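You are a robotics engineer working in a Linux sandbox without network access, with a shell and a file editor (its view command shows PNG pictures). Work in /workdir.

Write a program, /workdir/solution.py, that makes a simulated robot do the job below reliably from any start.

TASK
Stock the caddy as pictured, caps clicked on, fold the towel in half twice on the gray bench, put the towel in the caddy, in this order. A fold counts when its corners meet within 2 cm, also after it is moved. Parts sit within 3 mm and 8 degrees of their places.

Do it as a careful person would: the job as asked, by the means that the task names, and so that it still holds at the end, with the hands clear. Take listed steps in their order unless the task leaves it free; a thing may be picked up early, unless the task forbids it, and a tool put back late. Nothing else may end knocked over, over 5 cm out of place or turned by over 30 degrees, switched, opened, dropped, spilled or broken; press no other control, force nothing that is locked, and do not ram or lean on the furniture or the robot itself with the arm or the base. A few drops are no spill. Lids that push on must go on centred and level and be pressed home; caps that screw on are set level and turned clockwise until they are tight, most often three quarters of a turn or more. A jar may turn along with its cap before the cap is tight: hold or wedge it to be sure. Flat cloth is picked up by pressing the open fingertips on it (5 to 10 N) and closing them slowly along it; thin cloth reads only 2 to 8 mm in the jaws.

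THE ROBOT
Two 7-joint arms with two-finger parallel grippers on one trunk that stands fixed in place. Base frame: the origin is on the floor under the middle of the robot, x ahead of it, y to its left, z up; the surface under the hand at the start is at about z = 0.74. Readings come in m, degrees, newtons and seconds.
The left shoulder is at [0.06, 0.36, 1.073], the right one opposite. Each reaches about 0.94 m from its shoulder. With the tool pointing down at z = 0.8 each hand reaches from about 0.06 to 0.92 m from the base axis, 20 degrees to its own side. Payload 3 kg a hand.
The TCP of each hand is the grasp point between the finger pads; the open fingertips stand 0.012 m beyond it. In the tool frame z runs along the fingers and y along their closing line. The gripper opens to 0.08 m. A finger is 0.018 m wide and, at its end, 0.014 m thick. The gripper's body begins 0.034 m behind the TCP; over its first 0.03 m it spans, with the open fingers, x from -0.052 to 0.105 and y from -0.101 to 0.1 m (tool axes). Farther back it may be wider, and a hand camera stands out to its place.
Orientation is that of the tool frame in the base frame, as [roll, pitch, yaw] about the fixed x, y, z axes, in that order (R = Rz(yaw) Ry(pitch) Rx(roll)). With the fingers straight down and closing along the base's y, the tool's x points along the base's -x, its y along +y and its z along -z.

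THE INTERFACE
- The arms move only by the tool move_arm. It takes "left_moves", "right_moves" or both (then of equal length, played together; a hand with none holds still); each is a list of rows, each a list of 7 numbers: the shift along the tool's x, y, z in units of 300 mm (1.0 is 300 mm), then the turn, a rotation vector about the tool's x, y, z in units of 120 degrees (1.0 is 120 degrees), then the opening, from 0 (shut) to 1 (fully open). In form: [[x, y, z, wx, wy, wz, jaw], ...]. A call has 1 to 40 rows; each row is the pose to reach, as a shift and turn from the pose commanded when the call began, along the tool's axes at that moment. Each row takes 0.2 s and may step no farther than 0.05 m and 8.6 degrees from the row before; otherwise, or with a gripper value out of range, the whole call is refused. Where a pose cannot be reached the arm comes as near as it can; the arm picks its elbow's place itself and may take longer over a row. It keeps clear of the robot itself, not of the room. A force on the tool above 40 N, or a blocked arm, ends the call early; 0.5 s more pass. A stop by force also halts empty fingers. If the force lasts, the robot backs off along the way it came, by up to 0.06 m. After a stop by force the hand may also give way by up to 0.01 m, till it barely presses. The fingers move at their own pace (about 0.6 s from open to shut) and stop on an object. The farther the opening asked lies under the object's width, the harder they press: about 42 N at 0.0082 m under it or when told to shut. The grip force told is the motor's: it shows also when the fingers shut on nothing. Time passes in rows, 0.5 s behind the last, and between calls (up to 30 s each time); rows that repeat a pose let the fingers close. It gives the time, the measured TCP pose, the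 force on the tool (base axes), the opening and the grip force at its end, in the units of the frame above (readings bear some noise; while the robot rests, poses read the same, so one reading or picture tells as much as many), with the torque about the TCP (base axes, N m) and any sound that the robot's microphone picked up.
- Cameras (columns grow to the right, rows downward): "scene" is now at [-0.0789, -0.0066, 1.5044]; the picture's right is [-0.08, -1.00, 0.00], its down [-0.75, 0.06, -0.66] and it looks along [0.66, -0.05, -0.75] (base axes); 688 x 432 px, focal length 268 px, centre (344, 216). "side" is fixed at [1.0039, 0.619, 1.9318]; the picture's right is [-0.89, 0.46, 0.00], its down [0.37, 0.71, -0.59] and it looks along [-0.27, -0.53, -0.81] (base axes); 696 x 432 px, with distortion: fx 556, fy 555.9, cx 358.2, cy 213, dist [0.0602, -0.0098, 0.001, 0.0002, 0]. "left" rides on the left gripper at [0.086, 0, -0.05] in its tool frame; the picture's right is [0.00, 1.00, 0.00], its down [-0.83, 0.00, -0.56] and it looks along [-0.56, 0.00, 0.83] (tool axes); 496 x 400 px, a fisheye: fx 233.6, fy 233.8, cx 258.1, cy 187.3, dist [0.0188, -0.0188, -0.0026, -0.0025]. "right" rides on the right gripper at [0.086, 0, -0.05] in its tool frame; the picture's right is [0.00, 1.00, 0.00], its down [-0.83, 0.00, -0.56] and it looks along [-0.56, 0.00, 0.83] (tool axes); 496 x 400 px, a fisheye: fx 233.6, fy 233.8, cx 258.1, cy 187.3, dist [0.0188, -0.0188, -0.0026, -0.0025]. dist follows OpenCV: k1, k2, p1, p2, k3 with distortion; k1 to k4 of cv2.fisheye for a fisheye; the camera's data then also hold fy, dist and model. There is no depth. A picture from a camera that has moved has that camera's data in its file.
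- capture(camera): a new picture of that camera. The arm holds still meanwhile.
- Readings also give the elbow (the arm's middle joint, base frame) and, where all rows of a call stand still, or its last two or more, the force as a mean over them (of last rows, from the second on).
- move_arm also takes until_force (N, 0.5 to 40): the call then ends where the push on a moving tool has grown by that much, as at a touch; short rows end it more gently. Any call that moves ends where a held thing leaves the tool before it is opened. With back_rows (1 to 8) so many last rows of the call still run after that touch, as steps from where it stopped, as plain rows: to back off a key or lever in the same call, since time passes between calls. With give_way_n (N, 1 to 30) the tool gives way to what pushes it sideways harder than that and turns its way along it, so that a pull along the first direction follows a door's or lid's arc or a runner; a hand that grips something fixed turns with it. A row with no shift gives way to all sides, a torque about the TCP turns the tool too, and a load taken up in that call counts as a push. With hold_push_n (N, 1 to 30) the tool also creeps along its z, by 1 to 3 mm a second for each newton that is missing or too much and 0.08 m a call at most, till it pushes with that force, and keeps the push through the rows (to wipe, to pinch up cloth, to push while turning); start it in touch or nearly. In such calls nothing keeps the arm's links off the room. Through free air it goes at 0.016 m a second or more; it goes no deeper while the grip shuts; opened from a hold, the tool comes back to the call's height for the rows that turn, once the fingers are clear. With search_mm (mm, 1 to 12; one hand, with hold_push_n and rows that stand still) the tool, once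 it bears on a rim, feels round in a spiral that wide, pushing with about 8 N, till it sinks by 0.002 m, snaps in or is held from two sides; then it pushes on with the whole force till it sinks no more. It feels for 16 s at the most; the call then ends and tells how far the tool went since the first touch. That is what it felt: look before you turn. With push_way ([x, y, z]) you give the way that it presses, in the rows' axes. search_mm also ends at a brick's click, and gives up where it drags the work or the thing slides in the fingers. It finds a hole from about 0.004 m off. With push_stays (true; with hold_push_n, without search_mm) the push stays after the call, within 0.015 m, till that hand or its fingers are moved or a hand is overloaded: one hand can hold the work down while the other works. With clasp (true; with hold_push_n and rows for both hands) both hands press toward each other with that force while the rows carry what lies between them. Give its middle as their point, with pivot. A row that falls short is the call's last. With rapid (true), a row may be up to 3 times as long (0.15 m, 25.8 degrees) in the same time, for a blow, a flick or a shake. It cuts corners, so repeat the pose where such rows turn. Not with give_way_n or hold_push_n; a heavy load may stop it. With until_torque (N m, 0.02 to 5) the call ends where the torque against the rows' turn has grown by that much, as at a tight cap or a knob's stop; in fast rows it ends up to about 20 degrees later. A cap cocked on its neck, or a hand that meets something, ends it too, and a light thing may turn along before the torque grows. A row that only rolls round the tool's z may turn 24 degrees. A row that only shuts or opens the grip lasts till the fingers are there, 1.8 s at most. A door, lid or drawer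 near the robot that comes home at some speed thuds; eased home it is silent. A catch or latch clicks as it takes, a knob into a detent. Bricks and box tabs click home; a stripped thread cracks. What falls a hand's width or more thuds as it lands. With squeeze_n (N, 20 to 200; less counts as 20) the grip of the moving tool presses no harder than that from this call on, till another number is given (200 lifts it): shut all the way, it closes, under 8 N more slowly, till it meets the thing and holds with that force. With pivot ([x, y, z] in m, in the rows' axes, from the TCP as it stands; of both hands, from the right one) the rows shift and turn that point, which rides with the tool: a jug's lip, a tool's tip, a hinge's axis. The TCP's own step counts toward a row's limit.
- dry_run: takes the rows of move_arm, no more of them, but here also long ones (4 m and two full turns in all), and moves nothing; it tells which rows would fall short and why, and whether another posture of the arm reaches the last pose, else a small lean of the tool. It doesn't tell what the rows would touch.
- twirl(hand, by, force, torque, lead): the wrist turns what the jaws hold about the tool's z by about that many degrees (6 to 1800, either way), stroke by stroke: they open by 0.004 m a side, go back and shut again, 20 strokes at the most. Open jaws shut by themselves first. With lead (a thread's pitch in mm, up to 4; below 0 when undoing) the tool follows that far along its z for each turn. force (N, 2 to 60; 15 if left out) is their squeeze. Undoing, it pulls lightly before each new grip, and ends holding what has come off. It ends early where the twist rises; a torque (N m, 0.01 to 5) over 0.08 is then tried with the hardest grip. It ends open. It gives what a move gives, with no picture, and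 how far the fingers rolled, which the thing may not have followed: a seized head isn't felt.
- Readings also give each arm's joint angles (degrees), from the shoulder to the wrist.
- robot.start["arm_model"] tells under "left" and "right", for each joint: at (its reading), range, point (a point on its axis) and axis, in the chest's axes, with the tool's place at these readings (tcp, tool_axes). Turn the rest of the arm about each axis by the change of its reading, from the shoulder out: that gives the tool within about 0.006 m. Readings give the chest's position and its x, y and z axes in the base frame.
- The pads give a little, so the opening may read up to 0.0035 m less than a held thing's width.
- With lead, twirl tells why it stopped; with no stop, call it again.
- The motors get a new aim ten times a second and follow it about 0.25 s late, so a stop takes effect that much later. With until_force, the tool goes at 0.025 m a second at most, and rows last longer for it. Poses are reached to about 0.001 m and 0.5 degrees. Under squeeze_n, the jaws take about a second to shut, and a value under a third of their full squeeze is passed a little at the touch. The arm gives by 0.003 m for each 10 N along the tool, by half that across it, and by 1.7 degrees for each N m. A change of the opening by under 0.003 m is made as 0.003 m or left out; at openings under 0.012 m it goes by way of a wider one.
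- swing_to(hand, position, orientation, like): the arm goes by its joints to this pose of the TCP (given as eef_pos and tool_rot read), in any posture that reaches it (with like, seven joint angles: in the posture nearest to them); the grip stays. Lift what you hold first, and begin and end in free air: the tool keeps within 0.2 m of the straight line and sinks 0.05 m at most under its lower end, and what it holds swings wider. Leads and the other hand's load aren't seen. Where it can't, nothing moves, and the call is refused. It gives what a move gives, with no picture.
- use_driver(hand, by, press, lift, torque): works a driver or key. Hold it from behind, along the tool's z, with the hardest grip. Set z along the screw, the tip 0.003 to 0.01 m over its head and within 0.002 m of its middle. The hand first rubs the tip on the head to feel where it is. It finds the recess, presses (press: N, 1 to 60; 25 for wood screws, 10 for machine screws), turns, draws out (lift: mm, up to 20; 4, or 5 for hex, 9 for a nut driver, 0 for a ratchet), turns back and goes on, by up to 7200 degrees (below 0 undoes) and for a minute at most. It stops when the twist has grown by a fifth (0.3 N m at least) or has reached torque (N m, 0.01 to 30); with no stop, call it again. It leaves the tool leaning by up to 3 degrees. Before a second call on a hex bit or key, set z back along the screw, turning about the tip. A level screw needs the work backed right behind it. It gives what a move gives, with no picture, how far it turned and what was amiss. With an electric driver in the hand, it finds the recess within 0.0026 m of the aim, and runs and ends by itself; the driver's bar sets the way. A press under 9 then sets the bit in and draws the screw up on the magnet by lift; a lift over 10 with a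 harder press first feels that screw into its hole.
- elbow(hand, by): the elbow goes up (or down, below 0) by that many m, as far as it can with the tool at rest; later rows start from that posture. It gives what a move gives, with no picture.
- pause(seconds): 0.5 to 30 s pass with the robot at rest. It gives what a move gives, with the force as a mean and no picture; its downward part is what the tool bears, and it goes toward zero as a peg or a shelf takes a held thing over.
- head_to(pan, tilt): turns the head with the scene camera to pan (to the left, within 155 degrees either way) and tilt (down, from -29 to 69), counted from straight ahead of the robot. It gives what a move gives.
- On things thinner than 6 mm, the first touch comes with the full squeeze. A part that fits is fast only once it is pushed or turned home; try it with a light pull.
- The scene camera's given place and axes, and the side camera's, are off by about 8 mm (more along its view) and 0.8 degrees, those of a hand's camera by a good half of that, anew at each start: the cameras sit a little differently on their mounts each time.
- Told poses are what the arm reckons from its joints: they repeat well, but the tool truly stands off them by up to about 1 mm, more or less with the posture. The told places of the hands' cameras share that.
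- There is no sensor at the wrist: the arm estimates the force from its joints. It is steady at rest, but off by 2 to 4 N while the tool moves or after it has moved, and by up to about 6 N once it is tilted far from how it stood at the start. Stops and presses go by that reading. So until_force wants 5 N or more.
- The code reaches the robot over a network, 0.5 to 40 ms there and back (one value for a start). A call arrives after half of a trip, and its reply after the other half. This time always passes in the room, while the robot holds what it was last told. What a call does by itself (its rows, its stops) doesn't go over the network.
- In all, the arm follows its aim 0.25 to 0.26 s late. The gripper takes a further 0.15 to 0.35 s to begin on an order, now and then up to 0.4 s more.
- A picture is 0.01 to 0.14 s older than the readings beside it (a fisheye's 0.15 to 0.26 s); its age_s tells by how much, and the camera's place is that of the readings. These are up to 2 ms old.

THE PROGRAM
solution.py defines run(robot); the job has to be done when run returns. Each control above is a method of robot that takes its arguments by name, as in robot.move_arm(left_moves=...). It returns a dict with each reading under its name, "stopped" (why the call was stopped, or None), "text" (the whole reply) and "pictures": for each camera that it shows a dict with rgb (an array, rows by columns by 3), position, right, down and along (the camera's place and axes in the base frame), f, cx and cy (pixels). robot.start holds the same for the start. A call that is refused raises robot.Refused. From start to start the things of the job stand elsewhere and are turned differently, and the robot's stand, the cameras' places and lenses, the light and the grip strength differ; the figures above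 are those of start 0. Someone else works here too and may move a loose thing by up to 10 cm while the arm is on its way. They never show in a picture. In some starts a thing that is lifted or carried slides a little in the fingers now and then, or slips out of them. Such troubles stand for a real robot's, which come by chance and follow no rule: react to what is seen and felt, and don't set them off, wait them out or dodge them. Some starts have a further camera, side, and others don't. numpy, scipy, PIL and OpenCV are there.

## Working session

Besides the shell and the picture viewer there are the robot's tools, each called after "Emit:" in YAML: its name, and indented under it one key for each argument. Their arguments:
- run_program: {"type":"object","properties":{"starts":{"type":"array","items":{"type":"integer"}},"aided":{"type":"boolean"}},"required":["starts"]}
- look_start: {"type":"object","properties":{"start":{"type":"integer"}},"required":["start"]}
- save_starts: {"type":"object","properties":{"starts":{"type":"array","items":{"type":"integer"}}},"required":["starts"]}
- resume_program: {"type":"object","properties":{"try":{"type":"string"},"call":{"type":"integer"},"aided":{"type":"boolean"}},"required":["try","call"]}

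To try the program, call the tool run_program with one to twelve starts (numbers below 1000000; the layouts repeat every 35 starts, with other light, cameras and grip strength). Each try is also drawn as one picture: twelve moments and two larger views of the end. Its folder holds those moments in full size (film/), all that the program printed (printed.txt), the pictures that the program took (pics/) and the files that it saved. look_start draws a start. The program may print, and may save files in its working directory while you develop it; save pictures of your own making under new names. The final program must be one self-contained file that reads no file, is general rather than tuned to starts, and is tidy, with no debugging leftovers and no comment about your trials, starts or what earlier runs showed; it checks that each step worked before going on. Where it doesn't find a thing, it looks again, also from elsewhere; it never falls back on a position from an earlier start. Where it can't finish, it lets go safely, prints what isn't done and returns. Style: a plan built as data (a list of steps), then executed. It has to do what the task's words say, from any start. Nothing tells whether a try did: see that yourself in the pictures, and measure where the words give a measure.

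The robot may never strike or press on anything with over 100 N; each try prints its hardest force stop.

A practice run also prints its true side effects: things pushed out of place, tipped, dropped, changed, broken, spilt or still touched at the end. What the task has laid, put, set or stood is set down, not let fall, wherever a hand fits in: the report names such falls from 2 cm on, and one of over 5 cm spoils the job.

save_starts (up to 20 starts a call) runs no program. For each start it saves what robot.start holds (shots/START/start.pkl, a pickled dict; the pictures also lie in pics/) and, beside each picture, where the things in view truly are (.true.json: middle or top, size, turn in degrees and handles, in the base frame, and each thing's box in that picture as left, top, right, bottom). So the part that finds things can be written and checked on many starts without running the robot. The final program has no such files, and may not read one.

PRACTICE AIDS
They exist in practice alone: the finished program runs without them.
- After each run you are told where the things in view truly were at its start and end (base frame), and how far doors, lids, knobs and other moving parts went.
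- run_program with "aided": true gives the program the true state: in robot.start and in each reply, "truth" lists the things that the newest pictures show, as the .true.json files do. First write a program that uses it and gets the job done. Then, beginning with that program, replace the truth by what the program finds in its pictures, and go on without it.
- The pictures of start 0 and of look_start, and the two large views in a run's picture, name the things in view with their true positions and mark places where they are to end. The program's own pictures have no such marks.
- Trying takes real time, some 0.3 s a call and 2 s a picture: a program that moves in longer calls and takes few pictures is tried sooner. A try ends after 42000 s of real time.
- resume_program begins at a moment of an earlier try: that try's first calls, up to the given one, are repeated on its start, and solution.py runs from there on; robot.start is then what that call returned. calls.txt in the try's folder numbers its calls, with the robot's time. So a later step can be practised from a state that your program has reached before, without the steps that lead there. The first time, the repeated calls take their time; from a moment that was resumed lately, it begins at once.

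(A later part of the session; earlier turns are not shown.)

```bash
cd /workdir && cat src/c_shapes.py src/d_motion.py
```

```text
# ---------------------------------------------------------------- shapes

def subdivided(line, step):
    line = np.asarray(line, float)
    return np.vstack([np.linspace(a, b, int(np.ceil(norm(b - a) / step)), endpoint=False)
                      for a, b in zip(line, line[1:])] + [line[-1]])


def circle(diameter, sides=32):
    return np.array([heading(a)[:2] for a in np.linspace(0, 360, sides + 1)]) * diameter / 2


def rectangle(x, y):
    return np.array([(1, -1), (1, 1), (-1, 1), (-1, -1), (1, -1)]) * [x / 2, y / 2]


class Shape:
    """Short pieces of edge, each with the normals of the faces that meet there, and a cloud of surface points."""

    def __init__(self, starts, ends, first, second, outward, cloud):
        self.middles, self.pieces = (starts + ends) / 2, ends - starts
        self.first, self.second, self.outward, self.cloud = first, second, outward, cloud
        self.creases = np.zeros(len(starts), bool)

    def hollowed(self, diameter, z):
        """Adds the mouth of a hollow in the lower end, and makes the sharp edges count within the outline, too."""
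        ring = np.insert(circle(diameter, 24), 2, z, 1)
        middles, below = (ring[1:] + ring[:-1]) / 2, np.tile(-Z, (24, 1))
        self.creases = np.r_[np.sum(self.first * self.second, 1) < 0.5, np.ones(24, bool)]
        self.middles, self.pieces = np.vstack([self.middles, middles]), np.vstack([self.pieces, np.diff(ring, axis=0)])
        self.first, self.second = np.vstack([self.first, below]), np.vstack([self.second, below])
        self.outward = np.vstack([self.outward, middles * (1, 1, 0)])
        return self

    def rim(self, place, eye, creases=True):
        """Middles, pieces and outward directions of the edges that show from the eye."""
        sight = unit(apply(inverse(place), eye) - self.middles)
        first, second = np.sum(self.first * sight, 1), np.sum(self.second * sight, 1)
        on = (first * second < 0) | (self.creases & creases & (np.minimum(first, second) > 0.15))
        out = unit(np.cross(self.pieces[on], sight[on]))
        out *= np.sign(np.sum(out * self.outward[on], 1))[:, None]
        return apply(place, self.middles[on]), self.pieces[on] @ place[:3, :3].T, out @ place[:3, :3].T


def solid(section, profile, step):
    """A closed section, scaled along z by a profile of (scale, z) from the bottom to the top."""
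    size = norm(section).max()
    profile = subdivided(np.array([(0, profile[0][1]), *profile, (0, profile[-1][1])]) * [size, 1], step)
    section = subdivided(section, step)[:-1] / size
    grid = np.concatenate(np.broadcast_arrays(profile[:, None, :1] * section, profile[:, None, 1:]), 2)[..., :3]
    beside = np.roll(grid, -1, 1)
    faces = unit(np.cross(beside[1:] - grid[:-1], grid[1:] - beside[:-1]))
    starts, ends, first, second = (np.vstack([a.reshape(-1, 3), b.reshape(-1, 3)]) for a, b in (
        (beside[1:-1], grid[:-1]), (grid[1:-1], grid[1:]), (faces[:-1], np.roll(faces, 1, 1)), (faces[1:], faces)))
    convex = np.sum(np.cross(first, second) * unit(ends - starts), 1) > 0.01
    points = grid.reshape(-1, 3)
    cloud = points[np.unique(np.round(points / step), axis=0, return_index=True)[1]]
    return Shape(*(a[convex] for a in (starts, ends, first, second, first + second)), cloud)


def plate(loops, z, step, cloud):
    """The edges of a level face; it lies to the left of each loop."""
    lines = [np.insert(subdivided(loop, step), 2, z, 1) for loop in loops]
    starts, ends = np.vstack([line[:-1] for line in lines]), np.vstack([line[1:] for line in lines])
    up = np.tile(Z, (len(starts), 1))
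    return Shape(starts, ends, up, -up, np.cross(ends - starts, Z), cloud)


def turned(rot, first, last, step):
    return [turn(Z, yaw) @ rot for yaw in np.arange(first, last, step)]


@dataclasses.dataclass(eq=False)
class Kind:
    """A sort of thing: its shape about its middle, how it can rest, the search's step and the fit that counts."""
    name: str
    shape: Shape
    rests: list
    step: float
    sure: float

    def lift(self, rot):
        return -(self.shape.cloud @ rot[2]).min()


UPRIGHT = np.eye(3)
BOARD_TOP = BENCH + 0.012
POCKETS = {"yellow": (-0.1225, 0.0885), "green": (-0.1225, 0.03), "red": (-0.1225, -0.03), "blue": (-0.1225, -0.0885)}
POCKET_DEPTH = 0.018
BAY, BAY_SIZE = np.array([0.029, 0.0, -0.006]), np.array([0.236, 0.224])

BOTTLE = Kind("bottle", solid(circle(0.036), [(0.95, -0.0435), (1, -0.0425), (1, 0.0225), (0.5, 0.0325), (0.5, 0.0435)],
                              0.005), [UPRIGHT] + turned(turn(Y, 90), 0, 360, 15), 0.004, 0.33)
BLOCK = Kind("block", solid(rectangle(0.0396, 0.0246), [(1, -0.0298), (1, 0.0298)], 0.004),
             [r for rot in (UPRIGHT, turn(X, 90), turn(Y, 90)) for r in turned(rot, 0, 180, 15)], 0.004, 0.55)
CAP = Kind("cap", solid(circle(0.026, 24), [(1, -0.008), (1, 0.008)], 0.004).hollowed(0.0185, -0.008),
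           [UPRIGHT] + turned(turn(Y, 90), 0, 180, 20) + turned(turn(Y, 35), 0, 360, 40), 0.003, 0.55)
BOARD = Kind("board", plate([rectangle(0.24, 0.16)], 0.006, 0.01,
                            solid(rectangle(0.24, 0.16), [(1, -0.006), (1, 0.006)], 0.006).cloud),
             turned(UPRIGHT, -90, 90, 6), 0.01, 0.45)
TUB = Kind("tub", solid(rectangle(0.218, 0.138), [(0.93, -0.03), (1, 0.03)], 0.01), turned(UPRIGHT, -90, 90, 10), 0.012, 0.35)
TOWEL = Kind("towel", plate([rectangle(0.342, 0.342)], 0.001, 0.01,
                            solid(rectangle(0.342, 0.342), [(1, -0.001), (1, 0.001)], 0.03).cloud),
             turned(UPRIGHT, -44, 45, 4), 0.01, 0.5)
LEAFLET = Kind("leaflet", plate([rectangle(0.282, 0.42)], 0, 0.01, np.insert(rectangle(0.282, 0.42), 2, 0, 1)),
               turned(turn(Y, -70), -24, 25, 3), 0.008, 0.5)
CADDY = Kind("caddy", plate([rectangle(0.31, 0.24)] + [
    (circle(0.038) if colour in ("yellow", "green") else rectangle(0.0268, 0.0419))[::-1] + at
    for colour, at in POCKETS.items()], 0.012, 0.004,
    solid(rectangle(0.31, 0.24), [(1, -0.012), (1, 0.012)], 0.01).cloud), turned(UPRIGHT, -30, 31, 4), 0.006, 0.6)


# ---------------------------------------------------------------- fitting shapes to pictures

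def refine(shape, colour, views, guess, slack, axes=UPRIGHT, reaches=(5, 3, 2)):
    """The place that lays the shape's outline on the colour's edges, and the share of the outline that fits.

    slack tells how far the guess may be off along (m) and about (degrees) the given axes."""
    prior = np.kron(np.eye(2), axes.T) / (np.array(slack) * np.repeat([1, np.pi / 180], 3))[:, None]
    place = guess
    for reach in reaches:
        rows, offsets, sures, lengths = [], [], [], []
        for view in views:
            points, pieces, outs = shape.rim(place, view.eye)
            pixels = view.project(points)
            along, across = view.project(points + pieces) - pixels, view.project(points + 0.001 * outs) - pixels
            normals = unit(along[:, ::-1] * [-1, 1] + 1e-9)
            gain = np.sum(normals * across, 1)[:, None]
            normals *= np.sign(gain)
            offset, sure = view.edges(colour, pixels, normals, reach)
            rows.append(np.hstack([outs, np.cross(points - place[:3, 3], outs)]) * abs(gain) / 0.001)
            offsets.append(offset)
            sures.append(sure)
            lengths.append(norm(along) * (lookup(view.map("clear"), pixels + 2 * normals) > 0.9))
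        rows, offsets, sures, lengths = map(np.concatenate, (rows, offsets, sures, lengths))
        moved = np.r_[place[:3, 3] - guess[:3, 3], Rotation.from_matrix(place[:3, :3] @ guess[:3, :3].T).as_rotvec()]
        change = np.zeros(6)
        for scale in (0.6 * reach, 0.4 * reach, 0.25 * reach, 0.25 * reach):
            weighted = rows.T * (lengths * sures / (1 + ((offsets - rows @ change) / scale) ** 2))
            change = np.linalg.solve(weighted @ rows + prior.T @ prior, weighted @ offsets - prior.T @ prior @ moved)
        place = pose(place[:3, 3] + change[:3], Rotation.from_rotvec(change[3:]).as_matrix() @ place[:3, :3])
    fitting = sures * ramp(abs(offsets - rows @ change), 1.5, 0.5)
    return place, fitting @ lengths / (lengths.sum() + 10)


def contrast(shape, colour, views, place, shifts, width):
    """For each shift of the place: how much more of the colour lies just inside the outline than outside.

    With no colour: how much of the shape's edges shows at all."""
    total, count = 0, 1e-9
    for view in views:
        points, pieces, outs = shape.rim(place, view.eye, creases=not colour)
        sparse = slice(None, None, len(points) // 60 + 1)
        points, lengths, outs = points[sparse] + shifts[:, None], norm(pieces[sparse]), outs[sparse] * width
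        inner, outer = view.project(points - outs), view.project(points + outs)
        clear = lookup(view.map("clear"), outer) * lengths / lengths.sum()
        step = lookup(view.map(colour or "shade"), inner) - lookup(view.map(colour or "shade"), outer)
        total = total + np.sum((step if colour else ramp(norm(step), 0.02, 0.16)) * clear, 1)
        count = count + clear.sum(1)
    return total / (count + 0.5)


def hunt(kind, colour, views, near, span=0.016):
    """The best fit of a thing at rest within the span of a place."""
    def best_shift(place, colour, step, span, heights):
        line = np.arange(-span, span + 1e-6, step)
        shifts = np.array(list(itertools.product(line, line, heights)))
        scores = contrast(kind.shape, colour, views, place, shifts, 0.75 * step)
        return scores.max(), shifted(place, shifts[scores.argmax()])

    loose = kind in (BOTTLE, BLOCK, CAP)
    heights = (0.001, BOARD_TOP - BENCH) if loose else (0,)
    guesses = [best_shift(pose(at_height(near, BENCH + kind.lift(rot)), rot), colour, kind.step, span, heights)
               for rot in kind.rests]
    slack = (0.01, 0.01, 0.002, 6, 6, 20) if loose else (0.02, 0.02, 1e-4, 0.05, 0.05, 10)
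    reaches = (5, 3, 2, 2) if loose else (9, 5, 3, 2)
    if kind is CAP:
        reaches = (3, 2, 2)
        guesses = [best_shift(pose(at_height(guess[:3, 3], BENCH + CAP.lift(guess[:3, :3])), guess[:3, :3] @ turn(X, flip)),
                              None, 0.0015, 0.006, heights) for _, guess in guesses for flip in (0, 180)]
    guesses.sort(key=lambda guess: -guess[0])
    fits = [refine(kind.shape, colour, views, guess, slack, reaches=reaches) for _, guess in guesses[:4]]
    return max(fits, key=lambda fit: fit[1] - 0.05 * (kind is CAP and abs(wrap(tilt_of(fit[0]), 90)) > 12))


def in_fingers(shape, view, guess):
    """The place of a held thing, which may have slid and turned between the pads, and the share of it that fits."""
    grip = inverse(view.tool)
    points, pieces, outs = shape.rim(guess, view.eye)
    pairs = np.array([apply(grip, points + side * 0.0006 * outs) for side in (-1, 1)])
    slides = np.mgrid[-0.014:0.0141:0.001, 0:1, -0.008:0.0181:0.001].reshape(3, -1).T
    swings = np.arange(-30, 31, 2.5)
    shade, scores = view.map("shade"), []
    for swing in swings:
        pixels = view.project(apply(view.tool, (pairs @ turn(Y, swing).T)[:, None] + slides[:, None]))
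        weights = lookup(view.map("clear"), pixels[1]) * norm(pieces) / norm(pieces).sum()
        found = np.sum(ramp(norm(lookup(shade, pixels[0]) - lookup(shade, pixels[1])), 0.02, 0.12) * weights, 1)
        scores.append(found / (weights.sum(1) + 0.1) - 4 * norm(slides) - abs(swing) / 400)
    swing, slide = np.unravel_index(np.argmax(scores), np.shape(scores))
    place = view.tool @ pose(slides[slide], turn(Y, swings[swing])) @ grip @ guess
    return refine(shape, None, [view], place, (0.001, 0.0003, 0.001, 0.5, 1.5, 0.5), view.tool[:3, :3], (3, 2))


def blobs(colour, views, low, high, size, count=4):
    """Places between two corners where the views agree on a patch of the colour of about that size."""
    grid = np.mgrid[low[0]:high[0]:0.004, low[1]:high[1]:0.004, 0:1].reshape(3, -1).T
    shape = (len(np.arange(low[0], high[0], 0.004)), -1)
    votes = []
    for z in BENCH + np.array([0.01, 0.022] if colour == "black" else [0.015, 0.04, 0.07]):
        clear = np.array([v.sample("clear", grid + z * Z) for v in views])
        seen = np.array([v.sample(colour, grid + z * Z) for v in views]) * clear
        vote = (seen.sum(0) / (clear.sum(0) + 0.7)).reshape(shape) ** 2
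        votes.append(ndimage.gaussian_filter(vote, size / 0.016) - ndimage.gaussian_filter(vote, size / 0.006))
    votes = np.max(votes, 0)
    peaks = np.flatnonzero((votes == ndimage.maximum_filter(votes, 9)) & (votes > 0.01))
    return grid[peaks[np.argsort(-votes.flat[peaks])][:count]]


def hollow_end_down(place, views):
    """The cap's place with its z toward the closed end, and how plainly the views show which end that is."""
    ring = np.insert(circle(2, 16), 2, 0, 1)
    evidence = 0.0
    for view, end in itertools.product(views, (-1, 1)):
        facing = end * place[:3, 2] @ unit(view.eye - place[:3, 3])
        inner = apply(place, np.vstack([ring * r for r in (0.003, 0.0055, 0.0075)]) + end * 0.008 * Z)
        outer = apply(place, ring * 0.0112 + end * 0.008 * Z)
        shown = min(view.sample("clear", outer).min(), 1 - max(view.sample(c, inner).mean() for c in COLOURS) * 4)
        share = np.percentile(view.sample("light", inner), 12) / (np.percentile(view.sample("light", outer), 35) + 0.01)
        evidence += end * ramp(facing, 0.2, 0.5) * max(shown, 0) * np.clip((share - 0.75) / 0.15, -1, 1)
    return (place if evidence >= 0 else place @ spun(X, 180)), abs(evidence)


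def label_forward(place, colour, views):
    """The bottle's place with its x through the middle of the label, and by how many degrees that may be off."""
    angles = np.arange(-180, 180)
    ring = np.insert(circle(0.036, 360)[:-1], 2, 0, 1) * [-1, -1, 1]
    votes = np.zeros(360)
    for view in views:
        bare, printed = ([apply(place, ring + z * Z) for z in zs] for zs in ((-0.022, 0.02), (-0.01, 0.01)))
        facing = np.sum(unit(view.eye - printed[1]) * (unit(ring) @ place[:3, :3].T), 1)
        sight = ramp(facing, 0.1, 0.5) * view.sample("clear", bare + printed).min(0) / norm(view.eye - place[:3, 3])
        paler = view.sample("pale", printed).mean(0) - view.sample("pale", bare).mean(0)
        shown = view.sample(colour, apply(place, ring * 0.85 + 0.0255 * Z))
        half = max(0.14, np.max(paler * (sight * shown > 0)) / 2.5)
        votes += sight * shown * np.clip(2 * (paler / half - 1), -1, 1)
    scores = (abs(wrap(angles[:, None] - angles)) <= 90) @ votes
    likely = angles[scores >= scores.max() - 8]
    middle = bearing(np.mean([heading(a) for a in likely], 0))
    return place @ spun(Z, middle), abs(wrap(likely - middle)).max()


# ---------------------------------------------------------------- motion

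class Trouble(Exception):
    """A step cannot go on as planned."""


class Body:
    """Both arms, driven by poses in the base frame and openings in metres."""

    def __init__(self, robot):
        self.robot = robot
        self.reply = robot.start
        self.arms = {h: Arm(robot.start, h) for h in HANDS}
        self.jaw = {h: min(self.width(h), OPEN) for h in HANDS}
        self.mount = {h: np.zeros(6) for h in HANDS}
        self.heard = set()

    def tcp(self, hand):
        rot = Rotation.from_euler("xyz", self.reply[hand + "_tool_rot"], degrees=True)
        return pose(self.reply[hand + "_eef_pos"], rot.as_matrix())

    def joints(self, hand):
        return np.radians(self.reply[hand + "_joint angles"])

    def width(self, hand):
        return self.reply[hand + "_gripper_width"]

    def force(self, hand):
        return np.array(self.reply[hand + "_force"])

    def play(self, paths, jaws, **options):
        """Runs one row for each pose; tells why it was stopped, if it was."""
        for first in range(0, len(jaws), 40):
            part, moves = slice(first, first + 40), {}
            for hand, path in paths.items():
                steps = inverse(self.tcp(hand)) @ np.array(path[part])
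                spins = Rotation.from_matrix(steps[:, :3, :3]).as_rotvec(degrees=True)
                grip = [self.jaw[hand] if j is None else j for j in jaws[part]]
                moves[hand + "_moves"] = np.column_stack([steps[:, :3, 3] / 0.3, spins / 120,
                                                          np.clip(grip, 0, OPEN) / OPEN]).tolist()
                self.jaw[hand] = grip[-1]
            self.reply = self.robot.move_arm(**moves, **options)
            self.heard |= {sound for sound in ("snap",) if sound in self.reply.get("heard", "")}
            if self.reply["stopped"]:
                break
        return self.reply["stopped"]

    def move(self, goals, jaw=None, step=0.04, rows=1, **options):
        """Takes each hand through its pose or poses, the hands in step."""
        legs = {h: [self.tcp(h), *np.reshape(g, (-1, 4, 4))] for h, g in goals.items()}
        paths = {h: [] for h in goals}
        for ends in zip(*(zip(leg, leg[1:]) for leg in legs.values())):
            count = max(max(norm(b[:3, 3] - a[:3, 3]) / step, (a[2, 3] - b[2, 3]) / 0.022, angle_between(a, b) / 7.5, rows)
                        for a, b in ends)
            for hand, (a, b) in zip(goals, ends):
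                paths[hand] += [blend(a, b, s) for s in np.linspace(0, 1, int(np.ceil(count)) + 1)[1:]]
        return self.play(paths, [jaw] * len(paths[hand]), **options)

    def shift(self, hands, by, **options):
        return self.move({h: shifted(self.tcp(h), by) for h in hands}, **options)

    def route(self, hand, goal, height):
        """Up to the height, across and down, turning the way that the joints would."""
        arm, start, now = self.arms[hand], self.tcp(hand), self.joints(hand)
        a, b = (at_height(t[:3, 3], max(t[2, 3], height)) for t in (start, goal))
        shares = np.linspace(0, 1, 4)
        rots = arm.forward(now + shares[:, None] * (arm.solve(goal)[0] - now))[0]
        rots[0], rots[-1] = start[:3, :3], goal[:3, :3]
        return [arm.drawn_in(pose(a + (b - a) * s, rot)) for s, rot in zip(shares, rots)] + [goal]

    def travel(self, goals, height=0.0, jaw=None):
        """A move through free air that has to arrive."""
        stopped = self.move({h: self.route(h, g, height) for h, g in goals.items()}, jaw)
        if stopped:
            raise Trouble(stopped)
        for hand, goal in goals.items():
            if not self.is_at(hand, goal):
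                self.unwind(hand, goal)

    def is_at(self, hand, goal):
        return norm(self.tcp(hand)[:3, 3] - goal[:3, 3]) < 0.008 and angle_between(self.tcp(hand), goal) < 3

    def rise(self, hand, height):
        tool = self.tcp(hand)
        if tool[2, 3] < height:
            self.move({hand: self.arms[hand].drawn_in(shifted(tool, Z * (height - tool[2, 3])))}, step=0.025)

    def unwind(self, hand, goal):
        """Reaches the goal from above by a swing into an elbow-up posture."""
        self.rise(hand, 0.97)
        high = self.arms[hand].drawn_in(shifted(goal, Z * max(0.97 - goal[2, 3], 0)))
        try:
            self.reply = self.robot.swing_to(
                hand=hand, position=high[:3, 3].tolist(), like=np.degrees(self.arms[hand].solve(high)[0][0]).tolist(),
                orientation=Rotation.from_matrix(goal[:3, :3]).as_euler("xyz", degrees=True).tolist())
        except self.robot.Refused as refusal:
            raise Trouble(f"the {hand} hand cannot get there: {refusal}") from None
        if self.move({hand: goal}) or not self.is_at(hand, goal):
            raise Trouble(f"the {hand} hand fell short")

    def rest(self):
        self.reply = self.robot.pause(seconds=0.5)

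    def look(self, hand):
        """A picture of the hand's camera, taken once the arm has come to rest."""
        self.rest()
        picture = self.robot.capture(camera=hand)["pictures"][hand]
        return View(picture, hand, self.tcp(hand), self.width(hand)).corrected(self.mount[hand])
```

```bash
cd /workdir && cat src/e_scene.py
```

```text
# ---------------------------------------------------------------- what stands on the bench, and how to take it

@dataclasses.dataclass(eq=False)
class Thing:
    """place is in the base frame; seat, in the caddy's, is set once it is stocked; doubt is that of its turn, in degrees."""
    name: str
    kind: Kind
    colour: str
    place: np.ndarray = None
    seat: np.ndarray = None
    doubt: float = 0.0

    def cloud(self):
        return apply(self.place, self.kind.shape.cloud)

    def covers(self, points):
        return np.all(abs(apply(inverse(self.place), points)[..., :2]) < self.kind.shape.cloud.max(0)[:2], -1)


@dataclasses.dataclass
class Carry:
    """A hand comes to reach, holds the thing at grasp (both in the thing's frame) and sets it down at goal."""
    thing: Thing
    hand: str
    grasp: np.ndarray
    reach: np.ndarray
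    width: float
    opening: float
    goal: np.ndarray


def hand_parts(inner, opening):
    """Boxes that bound the hand, endless toward the wrist: x from, x to, |y| from, |y| to, z of the front."""
    a, b = inner / 2, opening / 2
    return np.array([(-0.009, 0.009, a, b + 0.0145, 0.012), (-0.0105, 0.0105, a, b + 0.021, -0.008),
                     (-0.0105, 0.0105, a, b + 0.027, -0.018), (-0.032, 0.032, 0, 0.102, -0.034),
                     (0, 0.106, 0, 0.018, -0.034), (-0.052, 0.05, 0, 0.05, -0.052)], np.float32)


def corners_of(parts, tools):
    local = np.array([(x, s * y, z) for *xs, y0, y1, z in parts for x in xs for y in (y0, y1) for s in (-1, 1)])
    return local @ tools[..., :3, :3].swapaxes(-1, -2) + tools[..., None, :3, 3]


def gap_to(parts, tools, points):
    """For each tool pose, the least distance from the hand's parts to the points."""
    local = (points.astype(np.float32) - tools[:, None, :3, 3].astype(np.float32)) @ tools[:, :3, :3].astype(np.float32)
    x, y, z = local[..., 0], abs(local[..., 1]), local[..., 2]
    squares = [(x - np.clip(x, x0, x1)) ** 2 + (y - np.clip(y, y0, y1)) ** 2 + np.maximum(z - front, 0) ** 2
               for x0, x1, y0, y1, front in parts]
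    return np.sqrt(np.min(squares, (0, 2), initial=1.0))


def backed(tool, by):
    return shifted(tool, -by * tool[:3, 2])


def grasps_of(kind, widths, spots, rolls=(0,)):
    """Grips across the thing's axis: the tool in its frame as it holds and as it takes, width, spin, pitch and cost.

    widths gives the width at each spin about the axis; each spot is (height, set back, set aside, cost)."""
    grasps = []
    for pitch, (height, back, aside, cost) in itertools.product(range(-180, 180, 5), spots):
        for spin, width in widths.items():
            tool = pose(height * Z, down(spin, pitch)) @ pose((aside, 0, -back), UPRIGHT)
            if gap_to(hand_parts(0, 0)[3:], tool[None], kind.shape.cloud[::3])[0] > 0.0025:
                grasps += [(tool, tool @ spun(X, roll), width, spin, pitch, cost + (roll != 0)) for roll in rolls]
    return [np.array(column) for column in zip(*grasps)]


ROUND = range(0, 360, 15)
GRASPS = {
    BOTTLE: grasps_of(BOTTLE, dict.fromkeys(ROUND, 0.036), [(0.004, 0, 0, 0), (0.0125, 0, 0, 0.1), (0.0165, 0, 0, 0.4)] + [
        (height, back, 0, 1 + 60 * back) for height in (0.01, -0.004, -0.018, -0.03) for back in (0.002, 0.006, 0.0095)]),
    BLOCK: grasps_of(BLOCK, {0: 0.0246, 90: 0.0396, 180: 0.0246, 270: 0.0396},
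                     [(0.012, 0.002, 0, 0), (0.012, 0.007, 0, 0.1), (0.02, 0.003, 0, 0.3), (0.02, 0.007, 0, 0.5)] +
                     [(height, 0.01, 0, 1) for height in (-0.018, 0, 0.018)], (0, -10, 10)),
    CAP: grasps_of(CAP, dict.fromkeys(ROUND, 0.026), [(0, back, 0, 30 * back) for back in (0.002, 0.0045, 0.007)] + [
        (0, back, aside, 1 + 50 * back) for back in (0.005, 0.009, 0.0125) for aside in (-0.005, 0, 0.005)], (0, -10, 10))}
GAZE = np.array([-0.44, 0.0, 0.9])


class Scene:
    """The things as last seen, and the room that they leave to a hand."""

    def __init__(self, arms):
        self.arms = arms
        self.towel, self.caddy = Thing("towel", TOWEL, "orange"), Thing("caddy", CADDY, "white")
        self.board, self.tub = Thing("board", BOARD, "wood"), Thing("tub", TUB, "blue")
        self.goods = [Thing("polish bottle", BOTTLE, "yellow"), Thing("cleaner bottle", BOTTLE, "green"),
                      Thing("first cap", CAP, "black"), Thing("second cap", CAP, "black"),
                      Thing("red block", BLOCK, "red"), Thing("blue block", BLOCK, "blue")]
        self.leaflet = Thing("leaflet", LEAFLET, "white")
        self.middle = None
        self.shunned = {hand: [] for hand in HANDS}

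    def named(self, name):
        return next(thing for thing in self.goods if thing.name == name)

    def nearer_hand(self, point):
        """The right hand wherever it has room to look round a point, else the left."""
        return "right" if norm((point - self.arms["right"].base)[:2]) < 0.66 else "left"

    def move_caddy(self, place):
        self.caddy.place = place
        for thing in self.goods:
            if thing.seat is not None:
                thing.place = place @ thing.seat

    def ground(self, points):
        """The height of what a thing would rest on under each point."""
        height = np.full(np.shape(points)[:-1], BENCH)
        for thing in (self.towel, self.board, self.tub, self.caddy):
            if thing.place is not None:
                height = np.where(thing.covers(points), thing.cloud()[:, 2].max(), height)
        if self.caddy.place is not None:
            in_bay = np.all(abs(apply(inverse(self.caddy.place), points) - BAY)[..., :2] < BAY_SIZE / 2, -1)
            height = np.where(in_bay, self.caddy.place[2, 3] + BAY[2], height)
        return height

    def settled(self, kind, place):
        """The place, set flat on its ground where it nearly is so; a round thing that does not stand gets a level y."""
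        rot, tilt, snap = place[:3, :3], tilt_of(place), 18 if kind is BOTTLE else 12
        if kind is not BLOCK and snap < tilt < 180 - snap:
            rot = turn(Z, bearing(rot[:, 2])) @ turn(Y, tilt)
        axis = np.argmax(abs(rot[2]))
        up = rot[:, axis] * np.sign(rot[2, axis])
        if up[2] > np.cos(np.radians(snap if kind is CAP or tilt < snap else 5)):
            rot = Rotation.from_rotvec(np.cross(up, Z) / np.sinc(np.arccos(min(up[2], 1)) / np.pi)).as_matrix() @ rot
            height = self.ground(place[:3, 3]) + kind.lift(rot)
            if abs(height - place[2, 3]) < 0.004:
                return pose(at_height(place[:3, 3], height), rot)
        return pose(place[:3, 3], rot)

    def obstacles(self, but=()):
        clouds = [t.cloud() for t in (*self.goods, self.tub) if t.place is not None and t not in but]
        clouds += [apply(t.place, t.kind.shape.middles) for t in (self.board, self.caddy) if t.place is not None]
        return np.vstack(clouds + [np.zeros((1, 3))])

    def leaflet_gap(self, points):
        """How far the points keep from the leaflet; till it is found, from all the room behind the towel."""
        place, half = self.leaflet.place, 0.22
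        if place is None:
            place, half = pose(self.middle + 0.225 * X, turn(Y, -70)), 0.35
        local = apply(inverse(place), points)
        return np.max([local[..., 2], abs(local[..., 1]) - half, points[..., 2] - BENCH - 0.28], 0)

    def room(self, hand, tools):
        """Degrees left to the joints' ends; it runs out, too, toward the bench, the leaflet and the robot's body."""
        arm, parts = self.arms[hand], hand_parts(0, OPEN)
        q, room = arm.solve(tools)
        wrist, flange = arm.forward(q)[3][:, 4], tools[:, :3, 3] - 0.2 * tools[:, :3, 2]
        gaps = [wrist[:, 2] - BENCH - 0.1, self.leaflet_gap(wrist) - 0.1, self.leaflet_gap(flange) - 0.06,
                self.leaflet_gap(corners_of(parts, tools)).min(1) - 0.01]
        if self.leaflet.place is not None:
            gaps.append(gap_to(parts, tools, apply(self.leaflet.place, LEAFLET.shape.middles[::2])) - 0.015)
        for post, radius in (np.zeros(3), 0.14), (self.arms[OTHER[hand]].base, 0.21):
            gaps += [norm((point - post)[:, :2]) - radius for point in (wrist, flange)]
        gap = np.min(gaps, 0)
        return np.minimum(room, np.where(gap > 0, 5 + 500 * gap, 100 * gap - 1)), q

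    def cost_of(self, hand, tools, width, but):
        """What speaks against each pose of a hand with its fingers just open around a thing, and its free room."""
        parts = hand_parts(width, width + 0.008)
        corners = corners_of(parts, tools)
        fine = (corners[..., 2] - self.ground(corners)).min(1) > 0.002
        for failed in self.shunned[hand]:
            fine &= (norm(tools[:, :3, 3] - failed[:3, 3]) > 0.03) | (np.sum(tools[:, :3, :3] * failed[:3, :3], (1, 2)) < 2.6)
        fine = np.flatnonzero(fine)
        cost, gap = np.full(len(tools), np.inf), np.zeros(len(tools))
        if len(fine):
            room, q = self.room(hand, tools[fine])
            for by in -0.1 * tools[fine, :3, 2], 0.08 * Z:
                away = tools[fine]
                away[:, :3, 3] += by
                room = np.minimum(room, self.arms[hand].solve(away, q, 8)[1] + 3)
            points = self.obstacles(but)
            points = points[spatial.cKDTree(tools[fine, :3, 3]).query(points)[0] < 0.17]
            gap[fine] = gap_to(parts, tools[fine], points)
            roll = abs(np.degrees(q[:, 6] - (self.arms[hand].low[6] + self.arms[hand].high[6]) / 2))
            lean = 180 - tilt_of(tools[fine])
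            cost[fine] = np.where((room > 5) & (gap[fine] > 0.002) & (lean < 76), (lean / 40) ** 2 + lean / 100 + roll / 400
                                  + 2 * ramp(room, 15, 5) + 2 * ramp(gap[fine], 0.012, 0.002) ** 2, np.inf)
        return cost, gap

    def plan(self, thing, hands, goals, pitches=180, awkward=False):
        """The best way to carry the thing to one of the places that goals(spin) lists; None if there is none."""
        grasps, reaches, widths, spins, pitch, extra = GRASPS[thing.kind]
        places = [thing.place] + [thing.place @ spun(X, 180)] * (thing.kind is BLOCK)
        picks = []
        for hand, place, width in itertools.product(hands, places, np.unique(widths)):
            tools = place @ reaches
            each = np.flatnonzero((widths == width) & (abs(pitch) <= pitches) & ((extra >= 1) == awkward)
                                  & (tilt_of(tools) > (145 if awkward else 120)) & (abs(tools[:, 2, 1]) < 0.3))
            cost, gap = self.cost_of(hand, tools[each], width, [thing])
            cost += extra[each] + 3 * abs(tools[each, 2, 1])
            picks += [(c, hand, place, k, g) for c, k, g in zip(cost, each, gap) if np.isfinite(c)]
        best, least, known = None, np.inf, {}
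        for cost, hand, place, k, gap in sorted(picks, key=lambda pick: pick[0]):
            if cost >= least:
                break
            options = np.array(goals(spins[k]))
            tools = options @ grasps[k]
            key = hand, widths[k], np.round(tools[0] + 1e-6, 4).tobytes()
            if key not in known:
                known[key] = self.cost_of(hand, tools, widths[k], [thing])[0]
            total = cost + known[key] + abs(wrap(tilt_of(options), 90)) / 8
            if total.min() < least:
                least, best = total.min(), (place, Carry(
                    thing, hand, grasps[k], reaches[k], widths[k], widths[k] + np.clip(gap + 0.005, 0.008, 0.022),
                    options[total.argmin()]))
        if best is None:
            return None
        thing.place = best[0]
        return best[1]

    def headroom(self, path, held=None):
        """The height at which a hand, with what it holds, clears everything along the path."""
        path = np.array([blend(a, b, s) for a, b in zip(path, path[1:]) for s in np.linspace(0, 1, 5)])
        points = self.obstacles([held.thing] if held else [])
        lean = np.sin(np.radians(tilt_of(path))).max()
        near = spatial.cKDTree(path[:, :2, 3]).query(points[:, :2])[0] < 0.14 + 0.15 * lean
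        lowest = corners_of(hand_parts(0, OPEN), path)[..., 2].min(1)
        if held:
            lowest = np.minimum(lowest, [apply(t, held.thing.kind.shape.cloud)[:, 2].min() for t in path @ inverse(held.grasp)])
        return points[near, 2].max(initial=BENCH + 0.02) + 0.02 + (path[:, 2, 3] - lowest).max()

    def free_spots(self, thing, ready):
        """Level spots with room about them: a few on hard ground, and one on the towel, which creeps under a load.

        A thing that is ready for its seat needs little room, but the right hand has to reach it."""
        spots = self.middle + np.mgrid[-0.12:0.15:0.02, -0.12:0.51:0.02, 0:1].reshape(3, -1).T
        heights = self.ground(spots[:, None] + np.insert(circle(0.064, 12), 2, 0, 1))
        spots[:, 2] = heights[:, 0]
        others = self.obstacles([thing])
        free = spatial.cKDTree(others[others[:, 2] > BOARD_TOP + 0.002, :2]).query(spots[:, :2])[0]
        stretch = {hand: abs(norm((spots - arm.base)[:, :2]) - 0.56) for hand, arm in self.arms.items()}
        near, far = np.sort(list(stretch.values()), 0)
        even, soft = np.ptp(heights, 1) == 0, self.towel.covers(spots)
        costs = np.where(even, 3 * np.maximum(0.13 - free, 0) + np.maximum(far if ready else near, 0.08), np.inf)
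        fit = (free > 0.065) & (stretch["right"] < 0.2) if ready else (free > 0.115) & (near < 0.13)
        hard = []
        for i in np.argsort(costs):
            if even[i] and fit[i] and not soft[i] and all(norm(spots[i] - spot) > 0.07 for spot in hard):
                hard.append(spots[i])
        return hard[:3], [spots[np.argmin(costs + 10 * ~soft + far)]]

    def stage(self, thing, spots, leans):
        """Places on the spots with the thing leaning so about the fingers' closing line."""
        def goals(spin):
            rots = [turn(Y, lean) @ turn(Z, -spin) for lean in leans]
            return [pose(spot + Z * thing.kind.lift(rot), turned_rot)
                    for spot in spots for rot in rots for turned_rot in turned(rot, 0, 360, 20)]
        return goals

    def viewpoint(self, hand, target, yaw, tilt, distance):
        """The pose in reach that comes nearest to showing the target from that side and distance."""
        changes = np.array(list(itertools.product(range(-180, 180, 20), (0, 15, -12), (0, 0.05, 0.1, 0.2))))
        inward = level(self.arms[hand].base - target)
        rots = [down(yaw + turn_by, tilt + tilt_by) for turn_by, tilt_by, _ in changes]
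        tools = np.array([pose(target - rot @ (GAZE * distance + CAMERA) + inward * back, rot)
                          for rot, back in zip(rots, changes[:, 2])])
        tools[:, 2, 3] = np.maximum(tools[:, 2, 3], 0.875)
        room = self.room(hand, tools)[0]
        return tools[np.argmin(abs(changes) @ (1 / 30, 1 / 15, 15) + 2 * ramp(room, 15, 3) + np.maximum(3 - room, 0) * 10)]
```

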